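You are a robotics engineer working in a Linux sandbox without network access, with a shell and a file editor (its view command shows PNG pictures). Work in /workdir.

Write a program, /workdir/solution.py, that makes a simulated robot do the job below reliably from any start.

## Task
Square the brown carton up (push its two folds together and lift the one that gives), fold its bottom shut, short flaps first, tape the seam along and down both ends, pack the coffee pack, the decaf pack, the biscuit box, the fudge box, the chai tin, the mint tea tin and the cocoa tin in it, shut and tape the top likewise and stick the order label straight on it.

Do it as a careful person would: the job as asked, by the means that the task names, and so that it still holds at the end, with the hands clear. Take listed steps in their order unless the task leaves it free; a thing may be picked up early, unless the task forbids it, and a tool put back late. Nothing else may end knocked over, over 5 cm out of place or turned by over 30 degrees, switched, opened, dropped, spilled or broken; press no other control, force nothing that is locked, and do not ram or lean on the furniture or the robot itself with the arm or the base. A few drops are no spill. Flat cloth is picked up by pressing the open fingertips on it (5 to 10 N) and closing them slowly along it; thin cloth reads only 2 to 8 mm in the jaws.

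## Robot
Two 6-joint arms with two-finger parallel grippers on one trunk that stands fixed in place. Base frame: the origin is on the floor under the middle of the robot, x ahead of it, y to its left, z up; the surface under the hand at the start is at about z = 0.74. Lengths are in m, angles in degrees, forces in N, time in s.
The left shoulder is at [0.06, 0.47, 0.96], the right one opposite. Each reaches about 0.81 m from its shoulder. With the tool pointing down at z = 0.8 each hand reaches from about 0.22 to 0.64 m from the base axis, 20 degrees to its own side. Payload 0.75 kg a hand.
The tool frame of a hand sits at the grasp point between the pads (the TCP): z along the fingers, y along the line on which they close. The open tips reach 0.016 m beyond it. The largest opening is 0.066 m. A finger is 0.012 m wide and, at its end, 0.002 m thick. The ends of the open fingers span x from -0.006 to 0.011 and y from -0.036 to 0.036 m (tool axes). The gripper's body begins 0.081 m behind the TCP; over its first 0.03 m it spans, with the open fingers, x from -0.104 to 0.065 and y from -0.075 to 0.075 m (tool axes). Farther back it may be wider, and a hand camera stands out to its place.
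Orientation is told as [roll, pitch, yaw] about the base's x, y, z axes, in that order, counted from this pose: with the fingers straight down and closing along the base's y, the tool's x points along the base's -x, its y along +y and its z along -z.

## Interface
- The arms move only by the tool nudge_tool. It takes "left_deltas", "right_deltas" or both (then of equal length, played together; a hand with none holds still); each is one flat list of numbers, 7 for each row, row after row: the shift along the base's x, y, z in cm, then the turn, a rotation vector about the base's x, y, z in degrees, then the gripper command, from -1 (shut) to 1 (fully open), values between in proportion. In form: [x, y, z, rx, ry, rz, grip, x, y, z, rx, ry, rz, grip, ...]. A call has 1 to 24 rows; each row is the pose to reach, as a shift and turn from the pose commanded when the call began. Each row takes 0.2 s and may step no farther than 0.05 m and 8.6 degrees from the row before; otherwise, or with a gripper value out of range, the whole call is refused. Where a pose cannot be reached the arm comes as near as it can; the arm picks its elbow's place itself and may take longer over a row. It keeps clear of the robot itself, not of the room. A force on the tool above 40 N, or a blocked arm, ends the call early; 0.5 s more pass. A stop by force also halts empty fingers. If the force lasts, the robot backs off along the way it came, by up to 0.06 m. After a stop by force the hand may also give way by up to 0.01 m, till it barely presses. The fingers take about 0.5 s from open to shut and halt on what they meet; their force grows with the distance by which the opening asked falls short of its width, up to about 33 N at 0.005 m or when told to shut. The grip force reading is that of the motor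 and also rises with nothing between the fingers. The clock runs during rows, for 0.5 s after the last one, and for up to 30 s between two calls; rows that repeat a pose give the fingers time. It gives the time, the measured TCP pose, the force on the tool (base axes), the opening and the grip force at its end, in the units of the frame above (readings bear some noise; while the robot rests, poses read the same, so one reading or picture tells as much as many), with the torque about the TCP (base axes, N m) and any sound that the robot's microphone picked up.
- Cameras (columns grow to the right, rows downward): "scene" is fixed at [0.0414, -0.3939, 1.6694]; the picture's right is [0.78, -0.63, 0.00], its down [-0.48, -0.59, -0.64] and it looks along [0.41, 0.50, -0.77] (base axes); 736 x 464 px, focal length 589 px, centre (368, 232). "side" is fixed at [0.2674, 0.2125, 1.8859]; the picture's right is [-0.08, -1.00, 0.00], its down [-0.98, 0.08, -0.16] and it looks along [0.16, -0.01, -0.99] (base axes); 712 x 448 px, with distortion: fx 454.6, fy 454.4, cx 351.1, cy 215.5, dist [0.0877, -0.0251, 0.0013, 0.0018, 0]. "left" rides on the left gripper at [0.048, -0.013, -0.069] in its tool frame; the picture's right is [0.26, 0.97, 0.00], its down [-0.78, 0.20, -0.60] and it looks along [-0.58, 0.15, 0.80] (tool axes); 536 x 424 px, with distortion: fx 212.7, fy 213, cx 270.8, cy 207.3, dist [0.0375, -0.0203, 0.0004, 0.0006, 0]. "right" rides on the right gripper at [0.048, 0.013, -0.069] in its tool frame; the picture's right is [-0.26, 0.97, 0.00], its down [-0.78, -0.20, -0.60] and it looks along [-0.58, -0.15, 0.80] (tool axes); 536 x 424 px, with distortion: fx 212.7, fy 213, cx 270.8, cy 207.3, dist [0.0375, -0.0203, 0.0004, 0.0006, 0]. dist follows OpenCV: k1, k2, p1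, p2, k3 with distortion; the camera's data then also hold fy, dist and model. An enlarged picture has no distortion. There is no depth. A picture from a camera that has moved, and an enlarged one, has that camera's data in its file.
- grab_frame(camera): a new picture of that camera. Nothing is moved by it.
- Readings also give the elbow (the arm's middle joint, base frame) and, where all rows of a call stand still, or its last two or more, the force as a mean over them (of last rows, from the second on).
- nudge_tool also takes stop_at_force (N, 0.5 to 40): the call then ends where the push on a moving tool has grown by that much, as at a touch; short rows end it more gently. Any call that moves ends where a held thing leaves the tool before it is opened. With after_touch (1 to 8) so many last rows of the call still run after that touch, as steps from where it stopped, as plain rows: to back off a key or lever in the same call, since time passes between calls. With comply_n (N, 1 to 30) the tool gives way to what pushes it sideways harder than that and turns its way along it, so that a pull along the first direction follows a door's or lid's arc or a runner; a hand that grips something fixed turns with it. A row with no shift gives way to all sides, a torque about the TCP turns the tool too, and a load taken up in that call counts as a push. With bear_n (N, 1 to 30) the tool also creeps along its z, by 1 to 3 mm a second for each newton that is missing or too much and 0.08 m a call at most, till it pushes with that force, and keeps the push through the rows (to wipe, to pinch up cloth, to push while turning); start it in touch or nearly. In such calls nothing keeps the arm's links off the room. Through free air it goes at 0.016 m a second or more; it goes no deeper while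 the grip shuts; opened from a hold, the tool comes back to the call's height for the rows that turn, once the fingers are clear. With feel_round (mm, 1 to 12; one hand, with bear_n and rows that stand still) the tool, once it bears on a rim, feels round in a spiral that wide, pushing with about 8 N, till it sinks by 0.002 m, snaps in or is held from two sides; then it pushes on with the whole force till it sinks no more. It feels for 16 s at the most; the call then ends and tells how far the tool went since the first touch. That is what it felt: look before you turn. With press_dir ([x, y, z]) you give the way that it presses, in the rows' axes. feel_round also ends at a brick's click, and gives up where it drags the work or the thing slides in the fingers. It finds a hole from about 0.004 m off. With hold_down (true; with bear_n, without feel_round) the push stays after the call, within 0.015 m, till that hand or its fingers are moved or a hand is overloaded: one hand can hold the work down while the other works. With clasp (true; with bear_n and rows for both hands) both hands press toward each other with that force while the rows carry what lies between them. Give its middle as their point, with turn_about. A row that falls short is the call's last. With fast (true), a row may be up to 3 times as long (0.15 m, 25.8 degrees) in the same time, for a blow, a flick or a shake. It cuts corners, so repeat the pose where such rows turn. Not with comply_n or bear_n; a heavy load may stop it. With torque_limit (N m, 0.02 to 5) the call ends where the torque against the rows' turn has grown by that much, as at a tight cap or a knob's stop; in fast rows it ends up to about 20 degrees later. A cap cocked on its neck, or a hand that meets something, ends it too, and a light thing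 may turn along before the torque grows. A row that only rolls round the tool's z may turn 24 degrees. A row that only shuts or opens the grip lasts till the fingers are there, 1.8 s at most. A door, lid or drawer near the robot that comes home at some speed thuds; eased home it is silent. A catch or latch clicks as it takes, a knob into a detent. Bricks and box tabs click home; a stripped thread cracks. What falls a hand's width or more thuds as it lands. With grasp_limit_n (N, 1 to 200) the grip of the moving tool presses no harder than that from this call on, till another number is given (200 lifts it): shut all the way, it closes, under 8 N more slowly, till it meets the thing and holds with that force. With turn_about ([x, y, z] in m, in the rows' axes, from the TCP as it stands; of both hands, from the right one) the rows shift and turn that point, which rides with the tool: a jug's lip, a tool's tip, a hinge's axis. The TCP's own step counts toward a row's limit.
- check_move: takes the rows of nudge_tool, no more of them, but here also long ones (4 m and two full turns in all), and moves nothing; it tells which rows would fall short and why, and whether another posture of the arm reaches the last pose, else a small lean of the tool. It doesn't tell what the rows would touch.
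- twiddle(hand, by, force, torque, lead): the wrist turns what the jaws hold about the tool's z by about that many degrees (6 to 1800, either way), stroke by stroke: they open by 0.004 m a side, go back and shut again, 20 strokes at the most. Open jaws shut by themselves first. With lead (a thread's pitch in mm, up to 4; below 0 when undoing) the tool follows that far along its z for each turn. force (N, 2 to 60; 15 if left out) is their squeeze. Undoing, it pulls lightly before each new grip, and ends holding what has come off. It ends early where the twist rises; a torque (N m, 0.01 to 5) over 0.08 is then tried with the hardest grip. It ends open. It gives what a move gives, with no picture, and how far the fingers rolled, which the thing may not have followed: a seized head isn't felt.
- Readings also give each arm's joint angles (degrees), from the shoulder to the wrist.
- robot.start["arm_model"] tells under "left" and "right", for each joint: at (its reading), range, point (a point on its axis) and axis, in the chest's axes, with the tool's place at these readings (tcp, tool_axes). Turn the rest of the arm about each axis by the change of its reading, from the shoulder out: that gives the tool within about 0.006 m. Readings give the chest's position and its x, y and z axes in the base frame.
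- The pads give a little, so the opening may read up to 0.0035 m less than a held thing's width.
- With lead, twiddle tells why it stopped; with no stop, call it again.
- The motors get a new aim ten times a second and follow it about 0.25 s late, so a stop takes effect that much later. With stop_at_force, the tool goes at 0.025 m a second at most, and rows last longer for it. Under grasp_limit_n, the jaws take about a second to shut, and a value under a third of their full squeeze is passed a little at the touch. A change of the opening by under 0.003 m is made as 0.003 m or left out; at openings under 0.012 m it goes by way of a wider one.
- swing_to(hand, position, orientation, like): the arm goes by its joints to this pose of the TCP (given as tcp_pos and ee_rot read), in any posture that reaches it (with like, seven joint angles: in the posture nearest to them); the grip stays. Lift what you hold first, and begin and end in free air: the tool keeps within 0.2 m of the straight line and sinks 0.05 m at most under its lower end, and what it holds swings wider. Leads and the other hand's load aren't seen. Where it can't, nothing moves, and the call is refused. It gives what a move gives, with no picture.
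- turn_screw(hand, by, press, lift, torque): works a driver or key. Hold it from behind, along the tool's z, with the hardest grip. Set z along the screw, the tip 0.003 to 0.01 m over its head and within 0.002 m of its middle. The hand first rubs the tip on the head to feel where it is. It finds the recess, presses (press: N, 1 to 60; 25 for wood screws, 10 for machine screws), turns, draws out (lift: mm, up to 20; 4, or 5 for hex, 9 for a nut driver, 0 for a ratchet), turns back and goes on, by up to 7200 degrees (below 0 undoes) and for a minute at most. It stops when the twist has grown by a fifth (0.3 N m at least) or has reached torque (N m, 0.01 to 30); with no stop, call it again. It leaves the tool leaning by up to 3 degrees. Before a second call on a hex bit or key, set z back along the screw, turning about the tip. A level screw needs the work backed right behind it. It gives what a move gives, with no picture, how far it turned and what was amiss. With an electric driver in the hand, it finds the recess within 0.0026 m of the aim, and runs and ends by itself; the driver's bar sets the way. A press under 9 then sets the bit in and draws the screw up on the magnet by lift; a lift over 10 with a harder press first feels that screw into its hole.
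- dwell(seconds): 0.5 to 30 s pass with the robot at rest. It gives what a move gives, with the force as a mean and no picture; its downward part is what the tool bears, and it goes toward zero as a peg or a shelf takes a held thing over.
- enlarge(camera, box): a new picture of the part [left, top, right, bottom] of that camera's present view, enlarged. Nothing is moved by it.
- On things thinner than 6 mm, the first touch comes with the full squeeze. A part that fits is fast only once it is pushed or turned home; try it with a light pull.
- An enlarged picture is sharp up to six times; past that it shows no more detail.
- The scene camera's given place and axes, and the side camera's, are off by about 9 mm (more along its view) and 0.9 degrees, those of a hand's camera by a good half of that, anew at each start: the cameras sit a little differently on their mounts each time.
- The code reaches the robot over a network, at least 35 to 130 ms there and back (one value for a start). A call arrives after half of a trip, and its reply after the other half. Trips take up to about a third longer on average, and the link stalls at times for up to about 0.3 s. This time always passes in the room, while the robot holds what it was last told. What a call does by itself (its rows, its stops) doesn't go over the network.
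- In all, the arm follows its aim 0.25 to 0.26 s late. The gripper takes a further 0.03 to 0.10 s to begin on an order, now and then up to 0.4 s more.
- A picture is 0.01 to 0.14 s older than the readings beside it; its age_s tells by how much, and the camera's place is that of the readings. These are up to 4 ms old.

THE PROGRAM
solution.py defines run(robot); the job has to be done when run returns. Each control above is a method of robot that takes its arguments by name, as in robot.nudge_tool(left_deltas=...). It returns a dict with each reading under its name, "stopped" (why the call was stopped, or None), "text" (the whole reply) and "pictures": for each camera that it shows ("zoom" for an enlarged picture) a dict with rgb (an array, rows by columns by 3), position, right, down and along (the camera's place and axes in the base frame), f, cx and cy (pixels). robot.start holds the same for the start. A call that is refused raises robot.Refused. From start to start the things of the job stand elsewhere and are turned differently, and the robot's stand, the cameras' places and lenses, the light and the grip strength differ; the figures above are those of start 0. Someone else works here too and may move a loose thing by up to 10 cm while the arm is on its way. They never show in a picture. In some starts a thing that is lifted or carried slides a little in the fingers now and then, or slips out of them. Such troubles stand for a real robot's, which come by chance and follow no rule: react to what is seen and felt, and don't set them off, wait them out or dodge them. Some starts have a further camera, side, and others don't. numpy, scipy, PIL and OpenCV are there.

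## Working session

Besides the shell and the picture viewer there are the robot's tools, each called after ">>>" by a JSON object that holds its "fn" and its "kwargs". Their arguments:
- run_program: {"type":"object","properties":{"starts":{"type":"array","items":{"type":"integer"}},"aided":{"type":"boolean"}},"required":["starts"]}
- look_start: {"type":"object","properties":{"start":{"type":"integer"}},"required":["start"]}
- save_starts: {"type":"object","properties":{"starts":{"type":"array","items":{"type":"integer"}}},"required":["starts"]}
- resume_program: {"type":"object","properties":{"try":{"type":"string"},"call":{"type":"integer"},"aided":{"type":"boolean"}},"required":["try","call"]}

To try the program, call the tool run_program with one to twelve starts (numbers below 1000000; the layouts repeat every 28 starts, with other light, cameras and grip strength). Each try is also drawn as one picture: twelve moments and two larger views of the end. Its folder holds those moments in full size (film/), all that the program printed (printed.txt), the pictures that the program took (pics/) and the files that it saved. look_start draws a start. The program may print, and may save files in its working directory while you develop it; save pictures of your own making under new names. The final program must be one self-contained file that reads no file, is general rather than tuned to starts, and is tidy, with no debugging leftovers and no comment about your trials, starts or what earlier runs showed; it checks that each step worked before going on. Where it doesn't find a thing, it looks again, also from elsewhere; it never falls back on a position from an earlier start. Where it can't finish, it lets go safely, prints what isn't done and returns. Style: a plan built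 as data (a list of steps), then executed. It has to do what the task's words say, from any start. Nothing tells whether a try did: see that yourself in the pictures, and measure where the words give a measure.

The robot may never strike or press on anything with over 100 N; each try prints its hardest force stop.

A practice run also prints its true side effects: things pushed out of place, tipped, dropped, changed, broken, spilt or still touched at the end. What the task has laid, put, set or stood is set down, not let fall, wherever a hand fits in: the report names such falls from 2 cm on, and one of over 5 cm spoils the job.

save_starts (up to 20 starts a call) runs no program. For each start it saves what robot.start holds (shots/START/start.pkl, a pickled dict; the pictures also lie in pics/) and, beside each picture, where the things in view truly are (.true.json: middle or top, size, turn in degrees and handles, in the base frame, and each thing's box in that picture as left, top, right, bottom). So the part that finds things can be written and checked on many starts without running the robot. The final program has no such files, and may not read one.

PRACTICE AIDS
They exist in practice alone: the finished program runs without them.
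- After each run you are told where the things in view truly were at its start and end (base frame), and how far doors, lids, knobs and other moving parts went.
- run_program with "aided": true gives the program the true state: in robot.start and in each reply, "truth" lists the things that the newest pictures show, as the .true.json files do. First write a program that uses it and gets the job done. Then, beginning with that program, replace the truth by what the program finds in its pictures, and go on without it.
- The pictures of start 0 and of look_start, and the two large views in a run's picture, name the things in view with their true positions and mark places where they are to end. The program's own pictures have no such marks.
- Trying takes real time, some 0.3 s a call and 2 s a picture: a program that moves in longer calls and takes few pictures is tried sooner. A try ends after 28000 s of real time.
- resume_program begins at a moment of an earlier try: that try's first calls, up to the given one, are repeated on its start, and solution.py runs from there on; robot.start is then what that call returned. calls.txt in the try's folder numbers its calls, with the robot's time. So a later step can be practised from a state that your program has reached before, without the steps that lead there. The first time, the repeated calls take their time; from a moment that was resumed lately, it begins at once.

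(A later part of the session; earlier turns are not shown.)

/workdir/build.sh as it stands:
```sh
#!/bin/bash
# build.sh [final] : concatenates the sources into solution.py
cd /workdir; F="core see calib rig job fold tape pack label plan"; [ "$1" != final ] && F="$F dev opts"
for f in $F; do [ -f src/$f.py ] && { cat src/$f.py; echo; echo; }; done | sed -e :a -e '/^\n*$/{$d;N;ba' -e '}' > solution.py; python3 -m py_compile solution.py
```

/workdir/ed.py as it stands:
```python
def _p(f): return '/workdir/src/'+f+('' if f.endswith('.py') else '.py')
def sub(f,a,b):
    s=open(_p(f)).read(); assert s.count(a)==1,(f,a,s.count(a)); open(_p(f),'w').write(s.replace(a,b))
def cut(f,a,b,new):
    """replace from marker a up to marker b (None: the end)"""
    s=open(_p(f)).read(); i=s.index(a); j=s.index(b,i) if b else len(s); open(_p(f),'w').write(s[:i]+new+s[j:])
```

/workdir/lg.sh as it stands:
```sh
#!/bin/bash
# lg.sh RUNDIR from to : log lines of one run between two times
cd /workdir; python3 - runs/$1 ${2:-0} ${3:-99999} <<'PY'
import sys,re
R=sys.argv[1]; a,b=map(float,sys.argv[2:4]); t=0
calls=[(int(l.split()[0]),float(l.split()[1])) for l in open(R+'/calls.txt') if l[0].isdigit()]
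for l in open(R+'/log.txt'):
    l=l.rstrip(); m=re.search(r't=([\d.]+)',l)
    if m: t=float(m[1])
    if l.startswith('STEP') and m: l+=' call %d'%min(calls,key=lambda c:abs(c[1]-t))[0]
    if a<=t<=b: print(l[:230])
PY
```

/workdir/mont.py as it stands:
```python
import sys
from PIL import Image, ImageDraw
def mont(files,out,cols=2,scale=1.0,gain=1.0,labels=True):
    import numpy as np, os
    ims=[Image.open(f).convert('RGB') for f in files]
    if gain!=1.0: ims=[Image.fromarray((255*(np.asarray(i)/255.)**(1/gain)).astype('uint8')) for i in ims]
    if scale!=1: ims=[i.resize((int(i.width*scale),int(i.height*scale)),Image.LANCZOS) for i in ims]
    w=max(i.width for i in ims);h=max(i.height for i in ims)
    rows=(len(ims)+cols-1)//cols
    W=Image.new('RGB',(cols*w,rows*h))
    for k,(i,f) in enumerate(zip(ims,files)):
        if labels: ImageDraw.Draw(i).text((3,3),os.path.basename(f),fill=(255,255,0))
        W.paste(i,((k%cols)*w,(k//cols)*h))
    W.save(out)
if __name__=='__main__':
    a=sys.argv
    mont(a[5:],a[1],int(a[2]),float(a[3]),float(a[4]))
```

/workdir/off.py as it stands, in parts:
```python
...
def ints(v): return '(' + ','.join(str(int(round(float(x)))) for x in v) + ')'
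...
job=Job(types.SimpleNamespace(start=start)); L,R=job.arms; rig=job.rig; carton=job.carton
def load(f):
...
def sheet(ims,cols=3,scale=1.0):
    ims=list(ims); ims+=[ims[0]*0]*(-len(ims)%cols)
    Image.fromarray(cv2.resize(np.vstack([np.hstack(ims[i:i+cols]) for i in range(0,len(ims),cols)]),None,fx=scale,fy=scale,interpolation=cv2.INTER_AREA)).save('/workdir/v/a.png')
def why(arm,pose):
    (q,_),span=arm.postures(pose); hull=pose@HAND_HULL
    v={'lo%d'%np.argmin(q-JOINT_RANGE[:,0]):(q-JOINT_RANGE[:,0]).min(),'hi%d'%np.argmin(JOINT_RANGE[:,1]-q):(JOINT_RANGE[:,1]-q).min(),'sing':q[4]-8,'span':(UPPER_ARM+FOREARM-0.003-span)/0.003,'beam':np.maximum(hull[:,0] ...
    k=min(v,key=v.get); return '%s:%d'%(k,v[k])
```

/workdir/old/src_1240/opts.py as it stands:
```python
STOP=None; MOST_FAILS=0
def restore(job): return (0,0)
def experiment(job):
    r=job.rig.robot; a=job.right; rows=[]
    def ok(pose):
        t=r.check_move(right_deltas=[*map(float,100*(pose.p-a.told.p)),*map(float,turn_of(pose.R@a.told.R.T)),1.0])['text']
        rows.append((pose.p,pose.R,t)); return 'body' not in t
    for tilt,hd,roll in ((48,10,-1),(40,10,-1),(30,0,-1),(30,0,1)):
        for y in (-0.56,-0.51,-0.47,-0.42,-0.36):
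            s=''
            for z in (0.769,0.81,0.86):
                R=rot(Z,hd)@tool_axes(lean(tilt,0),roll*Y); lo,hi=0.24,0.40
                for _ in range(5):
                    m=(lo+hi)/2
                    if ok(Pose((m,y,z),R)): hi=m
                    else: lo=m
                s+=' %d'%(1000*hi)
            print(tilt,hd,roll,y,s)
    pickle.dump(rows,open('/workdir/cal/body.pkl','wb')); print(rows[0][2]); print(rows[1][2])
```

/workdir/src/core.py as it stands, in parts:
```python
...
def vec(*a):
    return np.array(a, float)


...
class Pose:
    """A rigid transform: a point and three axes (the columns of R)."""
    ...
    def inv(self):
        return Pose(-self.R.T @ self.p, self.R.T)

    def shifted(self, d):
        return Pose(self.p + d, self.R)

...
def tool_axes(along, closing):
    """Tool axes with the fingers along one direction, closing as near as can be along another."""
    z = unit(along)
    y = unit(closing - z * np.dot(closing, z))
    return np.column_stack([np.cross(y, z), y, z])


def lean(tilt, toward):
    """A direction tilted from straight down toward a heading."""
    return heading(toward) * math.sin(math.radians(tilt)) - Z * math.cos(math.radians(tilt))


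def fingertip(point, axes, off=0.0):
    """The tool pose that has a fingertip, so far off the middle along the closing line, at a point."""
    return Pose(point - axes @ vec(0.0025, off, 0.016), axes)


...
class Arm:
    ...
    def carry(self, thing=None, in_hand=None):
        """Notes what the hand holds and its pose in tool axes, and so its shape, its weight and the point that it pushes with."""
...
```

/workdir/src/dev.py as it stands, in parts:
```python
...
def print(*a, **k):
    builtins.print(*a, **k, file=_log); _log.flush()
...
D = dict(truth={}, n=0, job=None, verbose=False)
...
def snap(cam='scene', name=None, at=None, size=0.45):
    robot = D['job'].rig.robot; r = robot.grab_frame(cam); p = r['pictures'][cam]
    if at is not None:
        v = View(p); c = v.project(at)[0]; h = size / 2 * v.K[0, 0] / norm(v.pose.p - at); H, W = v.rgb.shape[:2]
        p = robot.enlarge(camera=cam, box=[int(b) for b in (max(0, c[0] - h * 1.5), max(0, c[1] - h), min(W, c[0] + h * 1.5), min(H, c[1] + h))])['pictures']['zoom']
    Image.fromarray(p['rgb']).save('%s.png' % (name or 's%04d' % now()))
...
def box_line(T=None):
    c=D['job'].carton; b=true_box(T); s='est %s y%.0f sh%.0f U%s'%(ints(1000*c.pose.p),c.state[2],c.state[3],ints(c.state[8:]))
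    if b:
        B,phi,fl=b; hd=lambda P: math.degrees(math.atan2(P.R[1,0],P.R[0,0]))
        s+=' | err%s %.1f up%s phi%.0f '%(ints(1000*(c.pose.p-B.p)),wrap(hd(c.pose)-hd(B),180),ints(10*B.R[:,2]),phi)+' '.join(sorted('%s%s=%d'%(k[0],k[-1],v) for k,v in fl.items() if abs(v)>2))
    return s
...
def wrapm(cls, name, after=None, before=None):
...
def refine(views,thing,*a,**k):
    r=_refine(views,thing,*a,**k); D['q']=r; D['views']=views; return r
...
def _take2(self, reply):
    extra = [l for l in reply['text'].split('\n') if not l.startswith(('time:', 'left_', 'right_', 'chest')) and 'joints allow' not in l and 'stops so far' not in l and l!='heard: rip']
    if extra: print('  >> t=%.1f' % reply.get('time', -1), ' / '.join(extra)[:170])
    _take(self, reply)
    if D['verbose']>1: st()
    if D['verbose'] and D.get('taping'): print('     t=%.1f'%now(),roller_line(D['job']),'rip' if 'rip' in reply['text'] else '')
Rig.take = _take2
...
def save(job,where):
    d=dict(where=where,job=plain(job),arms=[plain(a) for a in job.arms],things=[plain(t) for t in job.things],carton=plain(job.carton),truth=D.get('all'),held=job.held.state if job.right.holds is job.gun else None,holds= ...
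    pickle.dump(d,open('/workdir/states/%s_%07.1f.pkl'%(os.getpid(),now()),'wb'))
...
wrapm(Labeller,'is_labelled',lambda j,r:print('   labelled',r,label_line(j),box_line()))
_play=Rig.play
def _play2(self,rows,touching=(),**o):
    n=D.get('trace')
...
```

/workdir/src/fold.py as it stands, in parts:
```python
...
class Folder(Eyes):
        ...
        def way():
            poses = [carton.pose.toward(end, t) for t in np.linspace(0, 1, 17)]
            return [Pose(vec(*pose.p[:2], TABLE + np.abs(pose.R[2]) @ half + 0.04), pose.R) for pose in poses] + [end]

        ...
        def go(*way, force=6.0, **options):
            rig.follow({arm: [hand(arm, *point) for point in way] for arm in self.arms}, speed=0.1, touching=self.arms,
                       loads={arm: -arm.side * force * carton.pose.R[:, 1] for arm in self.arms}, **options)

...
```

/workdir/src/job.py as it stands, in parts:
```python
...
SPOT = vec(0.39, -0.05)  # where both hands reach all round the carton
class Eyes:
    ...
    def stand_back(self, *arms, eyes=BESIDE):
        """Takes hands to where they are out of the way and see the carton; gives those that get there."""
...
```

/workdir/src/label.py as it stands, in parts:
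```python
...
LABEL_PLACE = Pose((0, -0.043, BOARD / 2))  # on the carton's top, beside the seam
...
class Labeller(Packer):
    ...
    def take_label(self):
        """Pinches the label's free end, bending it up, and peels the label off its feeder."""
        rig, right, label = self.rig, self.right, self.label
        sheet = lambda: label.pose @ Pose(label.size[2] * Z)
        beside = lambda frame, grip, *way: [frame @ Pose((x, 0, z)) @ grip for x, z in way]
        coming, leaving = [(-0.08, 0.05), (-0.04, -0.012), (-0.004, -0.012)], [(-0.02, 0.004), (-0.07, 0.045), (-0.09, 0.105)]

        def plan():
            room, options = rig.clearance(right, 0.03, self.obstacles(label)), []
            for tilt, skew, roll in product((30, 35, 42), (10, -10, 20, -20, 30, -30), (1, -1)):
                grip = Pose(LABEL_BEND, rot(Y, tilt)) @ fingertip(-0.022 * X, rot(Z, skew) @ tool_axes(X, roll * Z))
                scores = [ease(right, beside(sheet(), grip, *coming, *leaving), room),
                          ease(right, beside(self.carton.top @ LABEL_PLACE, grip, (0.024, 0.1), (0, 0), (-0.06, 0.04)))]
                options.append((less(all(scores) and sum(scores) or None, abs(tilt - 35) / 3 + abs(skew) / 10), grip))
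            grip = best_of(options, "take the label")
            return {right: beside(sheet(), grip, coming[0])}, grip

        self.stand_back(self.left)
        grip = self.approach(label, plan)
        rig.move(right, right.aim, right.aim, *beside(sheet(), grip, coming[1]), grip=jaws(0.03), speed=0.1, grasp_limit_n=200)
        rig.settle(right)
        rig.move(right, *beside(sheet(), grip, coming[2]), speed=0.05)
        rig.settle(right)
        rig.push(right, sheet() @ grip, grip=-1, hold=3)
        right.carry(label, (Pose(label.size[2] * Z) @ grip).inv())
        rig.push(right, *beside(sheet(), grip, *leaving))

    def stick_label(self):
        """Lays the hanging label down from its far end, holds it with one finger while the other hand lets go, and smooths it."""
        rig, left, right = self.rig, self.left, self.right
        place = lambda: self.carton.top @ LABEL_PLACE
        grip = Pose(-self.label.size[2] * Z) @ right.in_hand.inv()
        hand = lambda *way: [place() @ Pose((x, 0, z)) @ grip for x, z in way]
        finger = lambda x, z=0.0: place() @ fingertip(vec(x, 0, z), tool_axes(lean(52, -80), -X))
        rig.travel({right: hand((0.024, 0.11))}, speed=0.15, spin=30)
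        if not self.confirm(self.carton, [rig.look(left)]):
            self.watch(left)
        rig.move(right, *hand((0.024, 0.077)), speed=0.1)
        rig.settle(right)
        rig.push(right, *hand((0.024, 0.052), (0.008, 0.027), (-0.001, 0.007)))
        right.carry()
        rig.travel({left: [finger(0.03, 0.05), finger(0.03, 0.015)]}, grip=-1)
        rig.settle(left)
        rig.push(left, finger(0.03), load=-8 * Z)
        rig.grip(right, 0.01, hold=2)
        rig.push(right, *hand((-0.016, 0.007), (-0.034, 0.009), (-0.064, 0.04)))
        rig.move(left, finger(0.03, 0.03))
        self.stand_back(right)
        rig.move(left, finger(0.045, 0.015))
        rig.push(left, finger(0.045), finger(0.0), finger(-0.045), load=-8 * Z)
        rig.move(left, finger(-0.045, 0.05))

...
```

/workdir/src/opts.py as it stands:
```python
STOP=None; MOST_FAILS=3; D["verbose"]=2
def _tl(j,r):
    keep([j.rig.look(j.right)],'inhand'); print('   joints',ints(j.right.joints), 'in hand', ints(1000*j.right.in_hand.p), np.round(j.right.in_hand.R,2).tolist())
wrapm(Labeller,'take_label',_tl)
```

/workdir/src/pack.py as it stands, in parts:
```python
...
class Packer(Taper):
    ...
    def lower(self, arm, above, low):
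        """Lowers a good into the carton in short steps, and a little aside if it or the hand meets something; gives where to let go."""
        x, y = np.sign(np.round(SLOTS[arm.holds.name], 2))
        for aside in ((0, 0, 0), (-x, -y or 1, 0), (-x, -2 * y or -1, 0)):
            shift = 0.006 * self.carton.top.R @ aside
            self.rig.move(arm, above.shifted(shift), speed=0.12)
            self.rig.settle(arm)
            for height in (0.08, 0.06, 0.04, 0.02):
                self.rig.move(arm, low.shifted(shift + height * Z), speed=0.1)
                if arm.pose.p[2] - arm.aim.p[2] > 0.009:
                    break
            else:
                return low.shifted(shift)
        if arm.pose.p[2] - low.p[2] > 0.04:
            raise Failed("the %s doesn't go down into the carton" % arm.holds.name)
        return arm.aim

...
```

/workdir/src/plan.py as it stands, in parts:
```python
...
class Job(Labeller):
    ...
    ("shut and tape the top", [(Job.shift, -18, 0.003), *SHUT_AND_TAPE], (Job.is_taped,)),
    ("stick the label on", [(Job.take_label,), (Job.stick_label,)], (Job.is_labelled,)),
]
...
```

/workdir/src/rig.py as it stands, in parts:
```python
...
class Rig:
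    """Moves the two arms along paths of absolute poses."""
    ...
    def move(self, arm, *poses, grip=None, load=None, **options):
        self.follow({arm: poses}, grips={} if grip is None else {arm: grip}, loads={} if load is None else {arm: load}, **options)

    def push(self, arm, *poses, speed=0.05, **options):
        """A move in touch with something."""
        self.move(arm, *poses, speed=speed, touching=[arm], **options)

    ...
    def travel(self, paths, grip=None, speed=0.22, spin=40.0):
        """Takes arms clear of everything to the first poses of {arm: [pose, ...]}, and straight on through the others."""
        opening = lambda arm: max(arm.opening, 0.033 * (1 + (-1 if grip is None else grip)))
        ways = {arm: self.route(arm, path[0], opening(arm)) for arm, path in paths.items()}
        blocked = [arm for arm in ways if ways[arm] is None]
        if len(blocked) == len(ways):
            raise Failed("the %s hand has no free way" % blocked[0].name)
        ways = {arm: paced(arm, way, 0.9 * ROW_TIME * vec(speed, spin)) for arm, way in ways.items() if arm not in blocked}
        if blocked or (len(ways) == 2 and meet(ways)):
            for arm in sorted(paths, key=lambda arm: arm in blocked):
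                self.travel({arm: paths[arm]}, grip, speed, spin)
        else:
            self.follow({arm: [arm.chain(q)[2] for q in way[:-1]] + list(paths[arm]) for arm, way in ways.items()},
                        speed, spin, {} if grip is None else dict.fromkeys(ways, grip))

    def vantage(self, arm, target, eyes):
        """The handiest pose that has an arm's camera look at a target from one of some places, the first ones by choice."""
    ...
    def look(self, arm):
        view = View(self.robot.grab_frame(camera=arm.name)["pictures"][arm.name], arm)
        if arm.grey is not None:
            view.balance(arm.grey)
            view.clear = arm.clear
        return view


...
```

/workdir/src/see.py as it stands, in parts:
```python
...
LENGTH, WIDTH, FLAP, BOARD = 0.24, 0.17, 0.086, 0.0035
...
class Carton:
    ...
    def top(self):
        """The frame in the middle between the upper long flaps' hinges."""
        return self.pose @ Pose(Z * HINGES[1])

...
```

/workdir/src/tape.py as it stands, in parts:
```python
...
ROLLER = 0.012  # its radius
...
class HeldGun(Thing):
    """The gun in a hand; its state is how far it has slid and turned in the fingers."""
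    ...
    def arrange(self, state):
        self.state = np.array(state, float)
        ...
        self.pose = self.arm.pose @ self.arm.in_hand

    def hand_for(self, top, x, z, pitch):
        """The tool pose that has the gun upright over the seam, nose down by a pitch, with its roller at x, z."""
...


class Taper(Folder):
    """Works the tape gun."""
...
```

View /workdir/v/a.png

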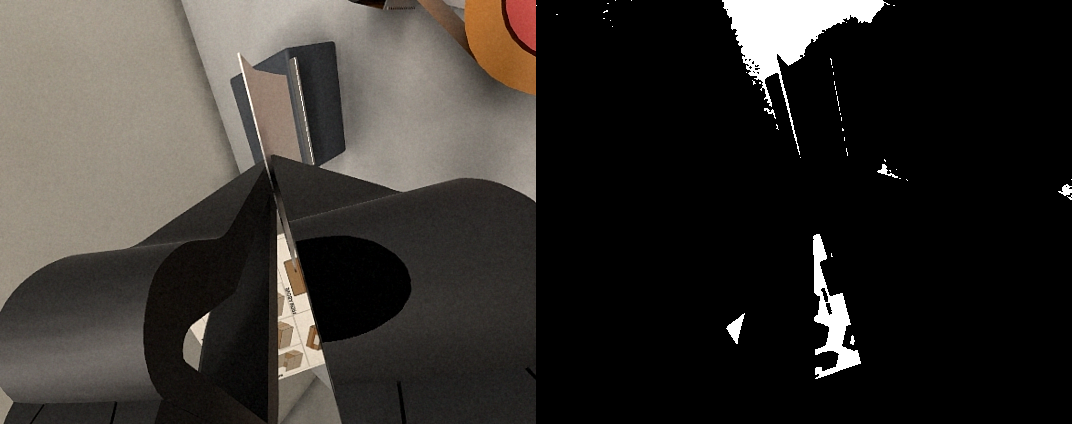

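```bash
cd /workdir; cp -r src old/src_1505; cat > /tmp/e.py <<'EOF'
from ed import *
sub('rig','''                        speed, spin, {} if grip is None else dict.fromkeys(ways, grip))''','''                        speed, spin, {arm: grip for arm in ways if grip is not None and not arm.holds})''')
sub('rig','''"""Takes arms clear of everything to the first poses of {arm: [pose, ...]}, and straight on through the others."""''',
 '''"""Takes arms clear of everything to the first poses of {arm: [pose, ...]}, and straight on through the others.

        The grip is for empty hands.
        """''')
sub('pack','''                self.rig.move(arm, low.shifted(shift + height * Z), speed=0.1)
                if arm.pose.p[2] - arm.aim.p[2] > 0.009:
                    break''','''                self.rig.move(arm, low.shifted(shift + height * Z), speed=0.1)
                if arm.pose.p[2] - arm.aim.p[2] > 0.007:
                    self.rig.push(arm, arm.aim)
                if arm.pose.p[2] - arm.aim.p[2] > 0.007:
                    break''')
sub('label','''        rig.push(right, *beside(sheet(), grip, *leaving))

    def stick_label(self):
        """Lays the hanging label down from its far end, holds it with one finger while the other hand lets go, and smooths it."""
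        rig, left, right = self.rig, self.left, self.right
        place = lambda: self.carton.top @ LABEL_PLACE
        grip = Pose(-self.label.size[2] * Z) @ right.in_hand.inv()
        hand = lambda *way: [place() @ Pose((x, 0, z)) @ grip for x, z in way]
        finger = lambda x, z=0.0: place() @ fingertip(vec(x, 0, z), tool_axes(lean(52, -80), -X))
''','''        rig.push(right, *beside(sheet(), grip, *leaving))

    def has_label(self):
        """Whether the hand has pinched the label and the feeder shows it no more."""
        known = self.label.state
        if refine([self.rig.look(self.right)], self.label) > 0.7:
            self.right.carry()
        self.label.arrange(known)
        return self.right.holds is self.label

    def finger_on_label(self, x, z=0.0):
        return self.carton.top @ LABEL_PLACE @ fingertip(vec(x, 0, z), tool_axes(lean(52, -80), -X))

    def lay_label(self):
        """Lays the hanging label down from its far end, and holds it with one finger while the other hand lets go."""
        rig, left, right, finger = self.rig, self.left, self.right, self.finger_on_label
        if not right.holds:
            return
        grip = Pose(-self.label.size[2] * Z) @ right.in_hand.inv()
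        hand = lambda *way: [self.carton.top @ LABEL_PLACE @ Pose((x, 0, z)) @ grip for x, z in way]
''')
sub('label','''        self.stand_back(right)
        rig.move(left, finger(0.045, 0.015))
''','''
    def smooth_label(self):
        rig, left, finger = self.rig, self.left, self.finger_on_label
        self.stand_back(self.right)
        rig.travel({left: [finger(0.045, 0.03), finger(0.045, 0.015)]}, grip=-1)
''')
sub('plan','''    ("stick the label on", [(Job.take_label,), (Job.stick_label,)], (Job.is_labelled,)),''','''    ("take the label", [(Job.take_label,)], (Job.has_label,)),
    ("stick it on", [(Job.lay_label,), (Job.smooth_label,)], (Job.is_labelled,)),''')
sub('dev','''_play=Rig.play
def _play2''','''wrapm(Labeller,'has_label',lambda j,r:print('   has label',r,'q%.2f'%D['q']))
_play=Rig.play
def _play2''')
sub('dev','''    if D['verbose'] and D.get('taping'): print(''','''    if D.get('taping') and (D['verbose'] or 'snap' in reply['text']): print(''')
EOF
./py /tmp/e.py; echo 'STOP=None; MOST_FAILS=3; D["verbose"]=0' > src/opts.py; ./build.sh; for s in 29 30 38; do ./lg.sh 174_start$s 800 1100 | grep -B3 -A3 'snap' | cut -c1-160; echo; done
```

```text
   check t=980 q0.79 gun (1,-2,2) [-1.   2.2  2.1] err (0,0,-1) yaw 1.7 tilt 0.6
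   check t=987 q0.77 gun (3,-2,3) [-0.3  4.6  2.5] err (0,0,-1) yaw 0.4 tilt 0.5
   check t=1010 q0.68 gun (2,-2,3) [-0.7  4.6  2. ] err (0,1,0) yaw 0.6 tilt 0.1
  >> t=1015.9 heard: snap, rip, snap, rip
  >> t=1018.2 heard: snap
STEP 16.4 put_gun  t=1025.6 call 674
   check t=1038 q0.83 gun (2,1,1) [-1.5  7.9  1.3] err (0,4,3) yaw 1.3 tilt -0.1
   set down t=1043.6 | r p(410,-400,766) e(-3,0,-5) r1.1 F(-3,-1,3) o51.7

   check t=946 q0.86 gun (0,-1,3) [0.4 6.8 1.5] err (-2,-1,-2) yaw 1.7 tilt 0.3
   check t=953 q0.78 gun (2,-1,4) [0.7 6.7 1. ] err (-1,-2,0) yaw 1.0 tilt 0.0
   check t=975 q0.72 gun (3,-1,3) [0.8 6.9 0.7] err (-1,-2,0) yaw 1.0 tilt 0.5
  >> t=981.4 heard: snap, rip
  >> t=984.4 heard: snap
STEP 16.4 put_gun  t=992.6 call 645
   check t=1007 q0.76 gun (3,0,2) [0.5 7.2 0.5] err (0,2,1) yaw 1.0 tilt 0.4
   set down t=1012.2 | r p(363,-452,770) e(-3,0,-1) r0.9 F(0,1,1) o51.9

   check t=948 q0.87 gun (1,0,2) [-0.2  6.9  1.5] err (0,-10,0) yaw 1.1 tilt 0.1
   check t=955 q0.75 gun (3,0,2) [0.1 7.  1.5] err (0,-10,1) yaw 0.9 tilt 0.4
   check t=977 q0.72 gun (4,-1,2) [0.1 7.3 1.2] err (-2,-7,3) yaw 0.3 tilt 0.6
  >> t=983.1 heard: snap, rip
  >> t=985.3 heard: snap
STEP 16.4 put_gun  t=992.6 call 679
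   check t=1002 q0.80 gun (4,1,1) [-0.8  7.2 -2.2] err (-3,-7,0) yaw 1.3 tilt 0.2
   set down t=1006.9 | r p(405,-360,768) e(-2,-1,-3) r1.2 F(-2,-2,4) o51.7
```

```bash
cd /workdir; ls v | head -50; cat > /tmp/a.py <<'EOF'
from off import *
V,d=load('runs/174_start28/v0454_pick.pkl')
im=V[0].rgb[150:424,40:450]
Image.fromarray(cv2.resize(np.rot90(im,2).copy(),None,fx=2.5,fy=2.5,interpolation=cv2.INTER_CUBIC)).save('v/a.png')
EOF
./py /tmp/a.py
```

```text
a.png
b.png
m.png
scene6.png
side6.png
```

```bash
cd /workdir; cat > src/opts.py <<'EOF'
STOP=(16,4); MOST_FAILS=3; D["verbose"]=1
def _near(j,r,*a,**k):
    if a[0][0][0]<-0.12: snap('scene',None,j.carton.top@vec(-0.125,0,-0.02),0.16)
wrapm(Taper,'roll',_near)
EOF
./build.sh; ./lg.sh 174_start30 900 1000 | grep STEP
```

```text
STEP 16.2 take_gun  t=911.6 call 585
STEP 16.3 tape  t=927.7 call 596
STEP 16.4 put_gun  t=992.6 call 645
```

>>> {"fn": "resume_program", "kwargs": {"try": "174_start30", "call": 596, "aided": true}}

```text
start 30: the program ran to its end; ended at 1000 s after 69 calls; force stops 0; side effects: tp gun is still touched; picture: runs/176_start30/film.png
truly, at the start (base frame, m): brown carton middle [0.438, -0.018, 0.742], turned -89.0 degrees; coffee pack middle [0.412, 0.181, 0.757], turned 102.0 degrees; brown carton inside top [0.394, -0.018, 0.828], turned -89.0 degrees; decaf pack middle [0.637, 0.222, 0.757], turned 70.0 degrees; biscuit box middle [0.528, 0.225, 0.755], turned -124.0 degrees; fudge box middle [0.63, 0.378, 0.754], turned -68.0 degrees; chai tin middle [0.314, 0.175, 0.758], turned 170.0 degrees; mint tea tin middle [0.36, 0.369, 0.758], turned 5.0 degrees; cocoa tin middle [0.479, 0.333, 0.758], turned -6.0 degrees; order label middle [0.686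, -0.296, 0.815], turned -106.0 degrees; brown carton front bottom flap middle [0.344, -0.019, 0.742], turned to 0.0 degrees (shut 90.0, open 0.0); brown carton left bottom flap middle [0.348, 0.017, 0.749], turned to 0.0 degrees (shut 90.0, open 0.0); brown carton left wall middle [0.438, 0.018, 0.749], turned to 2.0 degrees (shut 90.0, open 0.0); brown carton back bottom flap middle [0.346, -0.188, 0.752], turned to 0.0 degrees (shut 90.0, open 0.0); brown carton back wall middle [0.44, -0.187, 0.752], turned to 178.0 degrees (shut 90.0, open 0.0); brown carton right bottom flap middle [0.351, -0.223, 0.745], turned to -0.0 degrees (shut 90.0, open 0.0)
truly, at the end (base frame, m): brown carton middle [0.426, 0.026, 0.792], turned -21.0 degrees; coffee pack middle [0.374, 0.017, 0.764], turned 160.0 degrees; brown carton inside top [0.395, -0.055, 0.748], turned -21.0 degrees; decaf pack middle [0.467, -0.019, 0.764], turned -22.0 degrees; biscuit box middle [0.327, -0.092, 0.762], turned 155.0 degrees; fudge box middle [0.431, -0.135, 0.761], turned -20.0 degrees; chai tin middle [0.45, -0.078, 0.765], turned -22.0 degrees; mint tea tin middle [0.405, -0.061, 0.761], turned -22.0 degrees; cocoa tin middle [0.359, -0.044, 0.765], turned -23.0 degrees; order label middle [0.686, -0.296, 0.815], turned -106.0 degrees; red tape gun middle [0.192, 0.031, 1.018], turned -24.0 degrees; brown carton left top flap middle [0.325, -0.026, 0.839], turned to 90.0 degrees (shut 90.0, open 0.0); brown carton left wall middle [0.284, -0.012, 0.792], turned to 87.9 degrees (shut 90.0, open 0.0); brown carton front top flap middle [0.411, -0.014, 0.843], turned to 90.3 degrees (shut 90.0, open 0.0); brown carton back top flap middle [0.385, -0.098, 0.843], turned to 90.2 degrees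 (shut 90.0, open 0.0); brown carton left bottom flap middle [0.325, -0.026, 0.745], turned to 89.7 degrees (shut 90.0, open 0.0)
truly, parts that move: brown carton front bottom flap turns from 90 (shut) to 0 (open) degrees: 0 at the start, 0 to 90.4 on the way, 90 at the end; brown carton left bottom flap turns from 90 (shut) to 0 (open) degrees: 0 at the start, 0 to 154.7 on the way, 89.7 at the end; brown carton left wall turns from 90 (shut) to 0 (open) degrees: 2 at the start, 2 to 135 on the way, 87.9 at the end; brown carton back bottom flap turns from 90 (shut) to 0 (open) degrees: 0 at the start, -0.7 to 90.4 on the way, 90 at the end; brown carton back wall turns from 90 (shut) to 0 (open) degrees: 178 at the start, 45 to 178 on the way, 92.1 at the end; brown carton right bottom flap turns from 90 (shut) to 0 (open) degrees: -0 at the start, -0 to 152.4 on the way, 89.8 at the end; brown carton left top flap turns from 90 (shut) to 0 (open) degrees: 0 at the start, 0 to 129.5 on the way, 90 at the end; brown carton front top flap turns from 90 (shut) to 0 (open) degrees: 0 at the start, 0 to 90.3 on the way, 90.3 at the end
```

```bash
cd /workdir; tail -28 runs/176_start30/log.txt | cut -c1-170; ls runs/176_start30/s*.png; python3 mont.py v/a.png 4 0.55 1.5 runs/176_start30/s0*.png
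```

```text
     t=963.6 roller (42,-2,12) tilt 1.3 skew 0.6 pitch 51 F(0,0,9) load 10.8 o21.8 left (-2,0,-1) 
     t=965.4 roller (41,-1,12) tilt 1.6 skew 0.7 pitch 51 F(0,-4,9) load 11.5 o21.8 left (-1,0,5) 
     t=966.8 roller (13,-1,11) tilt 1.8 skew 0.8 pitch 48 F(1,0,7) load 11.5 o21.9 left (-1,0,5) rip
     t=968.3 roller (-19,-2,10) tilt 1.9 skew 0.3 pitch 45 F(0,-3,7) load 12.4 o21.9 left (-1,1,5) rip
     t=969.7 roller (-49,-1,9) tilt 2.4 skew 0.4 pitch 41 F(2,-3,7) load 13.2 o21.9 left (-1,1,5) rip
     t=971.1 roller (-79,-2,7) tilt 2.5 skew 0.3 pitch 38 F(2,-3,7) load 14.4 o22.3 left (-1,1,5) rip
     t=972.3 roller (-104,-2,6) tilt 2.9 skew 0.2 pitch 35 F(3,-3,6) load 15.0 o22.3 left (-1,0,5) rip
     t=974.0 roller (-113,-2,23) tilt 0.1 skew 0.2 pitch 33 F(-1,0,2) load 0.0 o21.8 left (-1,0,5) 
     t=976.0 roller (-145,-1,-3) tilt -0.3 skew 0.1 pitch 29 F(-1,0,2) load 0.0 o21.8 left (-1,0,5) 
   check t=976 q0.75 gun (4,-1,3) [1.  7.  0.8] err (0,-1,0) yaw 0.2 tilt 0.8
     t=977.1 roller (-147,0,-11) tilt -0.4 skew 0.2 pitch 30 F(2,-3,1) load 0.0 o21.8 left (-1,0,5) 
     t=978.3 roller (-128,-2,-16) tilt 0.3 skew -0.8 pitch 29 F(-9,4,2) load 7.0 o22.3 left (-3,-3,4) rip
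     t=979.3 roller (-128,0,-15) tilt -0.1 skew -1.1 pitch 30 F(-2,-2,2) load 6.2 o22.3 left (-4,-3,4) 
     t=980.3 roller (-125,0,-24) tilt -0.4 skew -1.3 pitch 30 F(-5,1,3) load 8.6 o22.4 left (-5,-4,4) 
  >> t=981.3 heard: rip, snap, rip
     t=981.3 roller (-122,0,-37) tilt -0.4 skew -1.4 pitch 30 F(-7,1,3) load 9.0 o23.0 left (-5,-4,5) rip
     t=983.1 roller (-121,-3,-39) tilt 0.3 skew -2.1 pitch 36 F(-6,3,1) load 6.0 o23.0 left (-5,-4,5) 
     t=984.7 roller (-120,1,-32) tilt 0.6 skew -1.5 pitch 41 F(-4,4,2) load 4.0 o23.0 left (-4,-3,5) 
     t=986.1 roller (-120,1,-32) tilt 0.3 skew -1.6 pitch 47 F(-3,3,1) load 4.0 o23.0 left (-4,-3,5) 
     t=987.5 roller (-122,0,-31) tilt 0.3 skew -1.4 pitch 53 F(-3,4,2) load 4.0 o23.0 left (-4,-3,5) 
     t=988.9 roller (-123,0,-33) tilt 0.5 skew -1.1 pitch 59 F(-3,3,3) load 4.0 o23.0 left (-4,-3,5) 
  >> t=990.3 heard: snap
     t=990.3 roller (-125,1,-33) tilt 0.3 skew -1.2 pitch 66 F(-3,3,3) load 4.0 o23.0 left (-4,-3,5) 
     t=992.9 roller (-168,1,-44) tilt -0.1 skew -0.1 pitch 50 F(3,-2,-1) load 0.0 o23.0 left (-2,-2,5) 
     t=995.0 roller (-166,-1,34) tilt 0.7 skew -0.0 pitch 50 F(0,-1,1) load 0.0 o23.0 left (-2,-2,5) 
     t=997.4 roller (-167,-1,36) tilt 0.6 skew -0.0 pitch 50 F(0,-1,0) load 0.0 o22.8 left (3,2,-6) 
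     t=1000.3 roller (-168,0,37) tilt 0.5 skew -0.0 pitch 50 F(-2,-1,2) load 0.0 o22.8 left (2,-2,6) 
STEP 16.4 stop t=1000.3
runs/176_start30/s0981.png
runs/176_start30/s0983.png
runs/176_start30/s0984.png
runs/176_start30/s0986.png
runs/176_start30/s0987.png
runs/176_start30/s0988.png
runs/176_start30/s0990.png
runs/176_start30/s0992.png
```

View /workdir/v/a.png

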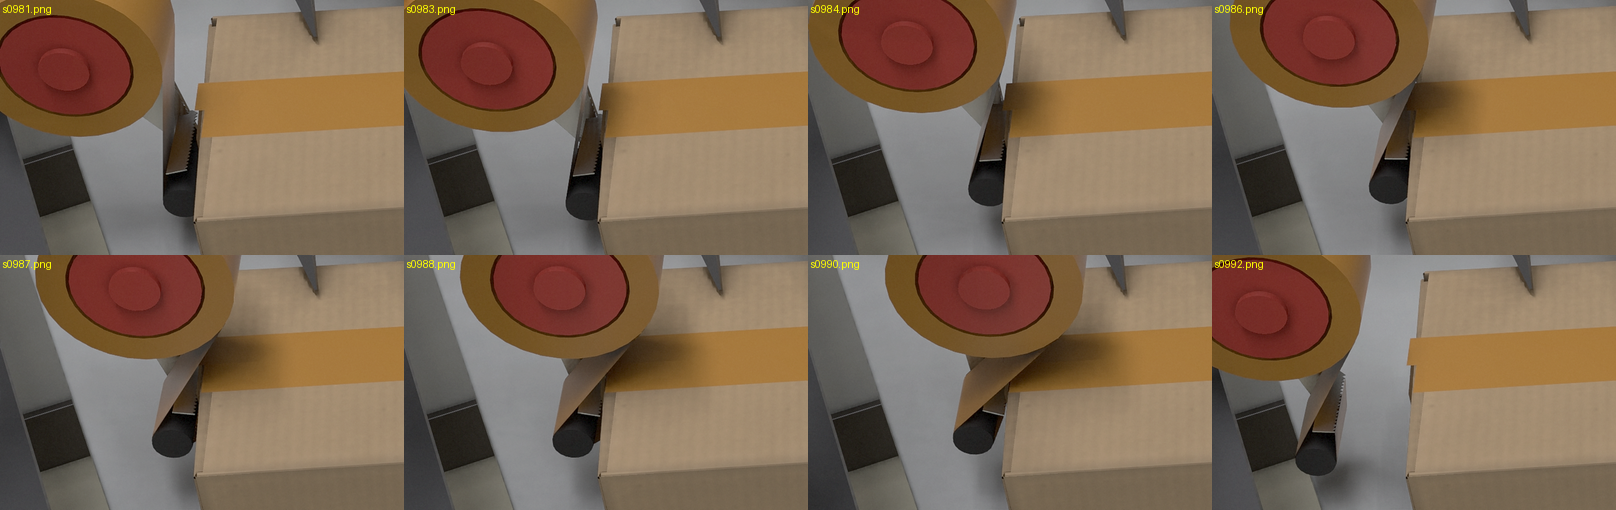

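```bash
cd /workdir; cat > /tmp/a.py <<'EOF'
from off import *
carton.lying=False
wall=LENGTH / 2 + BOARD + ROLLER
for low in (90,0):
  for yaw in (-18,-23):
    carton.arrange(np.r_[SPOT,yaw,90,np.full(4,low),np.full(4,90)]); top=carton.top
    for swing in (0,7,12):
        held=HeldGun(job.gun,R); held.arrange(vec(0.002,0,0.002,0,swing,0))
        print(low,yaw,swing,[(p,why(R,held.hand_for(top,-wall-0.012,-0.014,p)),why(R,held.hand_for(top,-wall,-0.043,p))) for p in (30,26,22,18)])
print(ints(1000*held.hand_for(top,-wall,-0.043,22).p))
EOF
./py /tmp/a.py
```

```text
90 -18 0 [(30, 'beam:21', 'beam:11'), (26, 'beam:16', 'beam:6'), (22, 'beam:10', 'beam:1'), (18, 'beam:5', 'beam:-4')]
90 -18 7 [(30, 'beam:22', 'beam:13'), (26, 'beam:17', 'beam:7'), (22, 'beam:11', 'beam:1'), (18, 'beam:5', 'beam:-3')]
90 -18 12 [(30, 'beam:23', 'beam:14'), (26, 'beam:18', 'beam:8'), (22, 'beam:12', 'beam:2'), (18, 'beam:6', 'beam:-3')]
90 -23 0 [(30, 'beam:21', 'beam:11'), (26, 'beam:16', 'beam:6'), (22, 'beam:10', 'beam:1'), (18, 'beam:5', 'beam:-4')]
90 -23 7 [(30, 'beam:22', 'beam:13'), (26, 'beam:17', 'beam:7'), (22, 'beam:11', 'beam:1'), (18, 'beam:5', 'beam:-3')]
90 -23 12 [(30, 'beam:23', 'beam:14'), (26, 'beam:18', 'beam:8'), (22, 'beam:12', 'beam:2'), (18, 'beam:6', 'beam:-3')]
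0 -18 0 [(30, 'span:44', 'beam:40'), (26, 'span:44', 'beam:34'), (22, 'beam:38', 'beam:29'), (18, 'beam:33', 'beam:23')]
0 -18 7 [(30, 'span:36', 'span:41'), (26, 'span:35', 'beam:35'), (22, 'span:35', 'beam:30'), (18, 'beam:33', 'beam:24')]
0 -18 12 [(30, 'span:30', 'span:35'), (26, 'span:30', 'span:34'), (22, 'span:29', 'beam:30'), (18, 'span:29', 'beam:24')]
0 -23 0 [(30, 'span:32', 'span:37'), (26, 'span:31', 'beam:34'), (22, 'span:31', 'beam:29'), (18, 'span:30', 'beam:23')]
0 -23 7 [(30, 'span:24', 'span:29'), (26, 'span:23', 'span:28'), (22, 'span:23', 'span:27'), (18, 'span:22', 'beam:24')]
0 -23 12 [(30, 'span:18', 'span:23'), (26, 'span:18', 'span:22'), (22, 'span:17', 'span:21'), (18, 'span:16', 'span:20')]
(111,71,989)
```

```bash
cd /workdir; cat > src/opts.py <<'EOF'
STOP=(16,4); MOST_FAILS=3; D["verbose"]=0
_roll=Taper.roll
def roll(self,way,normal=Z,force=0.0,trim=0.0):
    if normal[0]<0 and len(way)>1:
        D['verbose']=1
        for z in (-0.014,-0.016,-0.02,-0.024,-0.027,-0.03,-0.033,-0.036,-0.039,-0.042):
            _roll(self,[(way[0][0],z,30)],normal,force,trim)
            snap('side',None,self.carton.top@vec(-0.125,0,-0.02),0.14); print(box_line())
        return
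    _roll(self,way,normal,force,trim)
Taper.roll=roll
EOF
./build.sh; ls runs/176_start30/pics | head -3; python3 -c "
import pickle; print(list(pickle.load(open('/workdir/shots/2/start.pkl','rb'))['pictures']))"; sed -i "s/snap('side'/snap('scene'/" src/opts.py; ./build.sh
```

```text
652_right.json
652_right.png
655_right.json
['scene', 'right', 'left', 'side']
```

>>> {"fn": "resume_program", "kwargs": {"try": "174_start30", "call": 596, "aided": true}}

```text
start 30: the program ran to its end; ended at 1005 s after 78 calls; force stops 0; side effects: tp gun is still touched; picture: runs/177_start30/film.png
truly, at the start (base frame, m): brown carton middle [0.438, -0.018, 0.742], turned -89.0 degrees; coffee pack middle [0.412, 0.181, 0.757], turned 102.0 degrees; brown carton inside top [0.394, -0.018, 0.828], turned -89.0 degrees; decaf pack middle [0.637, 0.222, 0.757], turned 70.0 degrees; biscuit box middle [0.528, 0.225, 0.755], turned -124.0 degrees; fudge box middle [0.63, 0.378, 0.754], turned -68.0 degrees; chai tin middle [0.314, 0.175, 0.758], turned 170.0 degrees; mint tea tin middle [0.36, 0.369, 0.758], turned 5.0 degrees; cocoa tin middle [0.479, 0.333, 0.758], turned -6.0 degrees; order label middle [0.686, -0.296, 0.815], turned -106.0 degrees; brown carton front bottom flap middle [0.344, -0.019, 0.742], turned to 0.0 degrees (shut 90.0, open 0.0); brown carton left bottom flap middle [0.348, 0.017, 0.749], turned to 0.0 degrees (shut 90.0, open 0.0); brown carton left wall middle [0.438, 0.018, 0.749], turned to 2.0 degrees (shut 90.0, open 0.0); brown carton back bottom flap middle [0.346, -0.188, 0.752], turned to 0.0 degrees (shut 90.0, open 0.0); brown carton back wall middle [0.44, -0.187, 0.752], turned to 178.0 degrees (shut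 90.0, open 0.0); brown carton right bottom flap middle [0.351, -0.223, 0.745], turned to -0.0 degrees (shut 90.0, open 0.0)
truly, at the end (base frame, m): brown carton middle [0.426, 0.026, 0.792], turned -21.0 degrees; chai tin middle [0.45, -0.078, 0.765], turned -22.0 degrees; mint tea tin middle [0.405, -0.061, 0.762], turned -22.0 degrees; order label middle [0.686, -0.296, 0.815], turned -106.0 degrees; red tape gun middle [0.193, 0.032, 1.018], turned -24.0 degrees; brown carton left top flap middle [0.325, -0.026, 0.839], turned to 90.0 degrees (shut 90.0, open 0.0); brown carton left wall middle [0.284, -0.012, 0.792], turned to 87.9 degrees (shut 90.0, open 0.0); brown carton front top flap middle [0.411, -0.014, 0.843], turned to 90.3 degrees (shut 90.0, open 0.0); brown carton back top flap middle [0.385, -0.098, 0.843], turned to 90.2 degrees (shut 90.0, open 0.0); brown carton right top flap middle [0.471, -0.085, 0.839], turned to 90.0 degrees (shut 90.0, open 0.0); brown carton back wall middle [0.369, -0.138, 0.792], turned to 92.1 degrees (shut 90.0, open 0.0); brown carton back bottom flap middle [0.385, -0.098, 0.742], turned to 90.0 degrees (shut 90.0, open 0.0); brown carton right wall middle [0.512, -0.1, 0.792], turned to 87.9 degrees (shut 90.0, open 0.0)
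truly, parts that move: brown carton front bottom flap turns from 90 (shut) to 0 (open) degrees: 0 at the start, 0 to 0 on the way, 0 at the end; brown carton left bottom flap turns from 90 (shut) to 0 (open) degrees: 0 at the start, 0 to 0 on the way, 0 at the end; brown carton left wall turns from 90 (shut) to 0 (open) degrees: 2 at the start, 2 to 87.9 on the way, 87.9 at the end; brown carton back bottom flap turns from 90 (shut) to 0 (open) degrees: 0 at the start, 0 to 90 on the way, 90 at the end; brown carton back wall turns from 90 (shut) to 0 (open) degrees: 178 at the start, 92.1 to 178 on the way, 92.1 at the end; brown carton right bottom flap turns from 90 (shut) to 0 (open) degrees: -0 at the start, -0 to -0 on the way, -0 at the end; brown carton left top flap turns from 90 (shut) to 0 (open) degrees: 90 at the start, 90 to 90 on the way, 90 at the end; brown carton front top flap turns from 90 (shut) to 0 (open) degrees: 90.3 at the start, 90.3 to 90.3 on the way, 90.3 at the end
```

```bash
cd /workdir; tail -36 runs/177_start30/log.txt | cut -c1-150 | sed 's/est .*| //'
```

```text
   check t=946 q0.88 gun (0,-1,4) [0.3 6.7 1.7] err (-2,-2,-1) yaw 1.8 tilt 0.3
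   check t=952 q0.77 gun (2,-1,4) [0.4 6.6 0.9] err (-2,-2,-1) yaw 0.6 tilt 0.3
   check t=975 q0.72 gun (3,-1,3) [0.7 7.  0.6] err (-1,-1,1) yaw 1.0 tilt 0.8
     t=976.9 roller (-129,0,-15) tilt 0.1 skew -0.7 pitch 29 F(-9,4,3) load 7.0 o22.3 left (-4,-3,4) rip
err(-3,0,1) -1.4 up(0,0,10) phi88 bT=90 fT=90 lT=90 rT=90
     t=978.3 roller (-128,0,-15) tilt 0.0 skew -0.9 pitch 30 F(-5,1,2) load 6.2 o22.3 left (-4,-3,4) 
err(-3,0,1) -1.4 up(0,0,10) phi88 bT=90 fT=90 lT=90 rT=90
     t=979.6 roller (-127,0,-16) tilt -0.4 skew -1.0 pitch 30 F(-6,1,3) load 7.0 o22.3 left (-4,-3,4) 
err(-3,0,1) -1.4 up(0,0,10) phi88 bT=90 fT=90 lT=90 rT=90
     t=980.8 roller (-127,0,-22) tilt -0.3 skew -0.8 pitch 30 F(-6,1,3) load 7.7 o22.3 left (-4,-3,4) 
err(-3,0,1) -1.4 up(0,0,10) phi88 bT=90 fT=90 lT=90 rT=90
     t=982.0 roller (-125,1,-27) tilt -0.4 skew -1.0 pitch 29 F(-6,1,2) load 8.0 o22.6 left (-4,-3,4) rip
err(-3,0,1) -1.4 up(0,0,10) phi88 bT=90 fT=90 lT=90 rT=90
     t=983.5 roller (-124,1,-28) tilt -0.5 skew -1.1 pitch 29 F(-6,0,3) load 8.6 o22.6 left (-4,-3,4) 
err(-3,0,1) -1.4 up(0,0,10) phi88 bT=90 fT=90 lT=90 rT=90
     t=984.7 roller (-124,0,-32) tilt -0.6 skew -1.2 pitch 29 F(-7,2,4) load 9.0 o22.8 left (-4,-3,4) 
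err(-3,0,1) -1.4 up(0,0,10) phi88 bT=90 fT=90 lT=90 rT=90
     t=985.9 roller (-124,-1,-36) tilt -0.4 skew -1.3 pitch 29 F(-5,2,3) load 9.0 o22.8 left (-4,-3,4) 
err(-3,0,1) -1.4 up(0,0,10) phi88 bT=90 fT=90 lT=90 rT=90
  >> t=987.1 heard: snap, rip
     t=987.1 roller (-123,-1,-39) tilt -0.4 skew -1.4 pitch 29 F(-7,1,4) load 9.0 o22.8 left (-5,-3,4) rip
err(-3,0,1) -1.4 up(0,0,10) phi88 bT=90 fT=90 lT=90 rT=90
     t=988.3 roller (-123,-1,-42) tilt -0.3 skew -1.5 pitch 30 F(-7,1,4) load 9.0 o23.0 left (-5,-3,4) 
err(-3,0,1) -1.4 up(0,0,10) phi88 bT=90 fT=90 lT=90 rT=90
     t=990.0 roller (-121,-3,-42) tilt 0.2 skew -2.0 pitch 35 F(-6,4,1) load 5.9 o23.0 left (-5,-3,4) 
     t=991.2 roller (-120,-1,-33) tilt 0.6 skew -1.5 pitch 41 F(-4,2,1) load 4.0 o23.0 left (-5,-3,4) 
     t=992.2 roller (-121,1,-32) tilt 0.4 skew -1.6 pitch 47 F(-5,3,2) load 4.0 o23.0 left (-5,-3,4) 
     t=993.2 roller (-122,1,-32) tilt 0.4 skew -1.3 pitch 53 F(-4,4,2) load 4.0 o23.0 left (-5,-3,4) 
     t=994.2 roller (-124,1,-32) tilt 0.4 skew -1.4 pitch 59 F(-5,3,4) load 4.0 o23.0 left (-4,-3,4) 
  >> t=995.2 heard: snap
     t=995.2 roller (-126,1,-32) tilt 0.4 skew -1.1 pitch 66 F(-3,3,4) load 4.0 o23.0 left (-4,-3,4) 
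     t=997.7 roller (-166,0,-43) tilt -0.1 skew 0.0 pitch 50 F(2,-2,0) load 0.0 o23.0 left (-2,-1,5) 
     t=999.3 roller (-166,1,35) tilt 0.7 skew 0.2 pitch 50 F(-1,-1,1) load 0.0 o23.0 left (-2,-1,5) 
     t=1001.7 roller (-167,1,36) tilt 0.6 skew 0.1 pitch 50 F(-1,-1,1) load 0.0 o23.0 left (2,1,-3) 
     t=1004.5 roller (-167,1,37) tilt 0.5 skew 0.0 pitch 50 F(-1,-1,2) load 0.0 o23.0 left (4,0,4) 
STEP 16.4 stop t=1004.5
```

```bash
cd /workdir; cat > src/opts.py <<'EOF'
STOP=(16,4); MOST_FAILS=3; D["verbose"]=0
_roll=Taper.roll
def roll(self,way,normal=Z,force=0.0,trim=0.0):
    if normal[0]<0 and len(way)>1:
        D['verbose']=1
        for z in (-0.014,-0.016,-0.024,-0.03,-0.035,-0.039,-0.042,-0.045):
            _roll(self,[(way[0][0],z,24)],normal,force,trim)
        snap('scene',None,self.carton.top@vec(-0.125,0,-0.02),0.14)
        return
    _roll(self,way,normal,force,trim)
Taper.roll=roll
def _end(j,r):
    top=j.carton.top
    for k,(x,y,z) in enumerate(((0.2,0.12,0.1),(0.19,0.16,0.05))):
        pose=j.rig.vantage(j.left,top@vec(-0.123,0,-0.04),[top@vec(-x,y,z),top@vec(-x,y,z+0.05)])
        if pose: j.rig.travel({j.left:[pose,pose]}); snap('left','wall%d'%k,None)
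def _up(j,r):
    j.rig.move(j.right,j.right.aim.shifted(vec(0.1,-0.2,0.08))); _end(j,r)
wrapm(Taper,'tape',_up)
EOF
./build.sh
```

```text
(no output)
```

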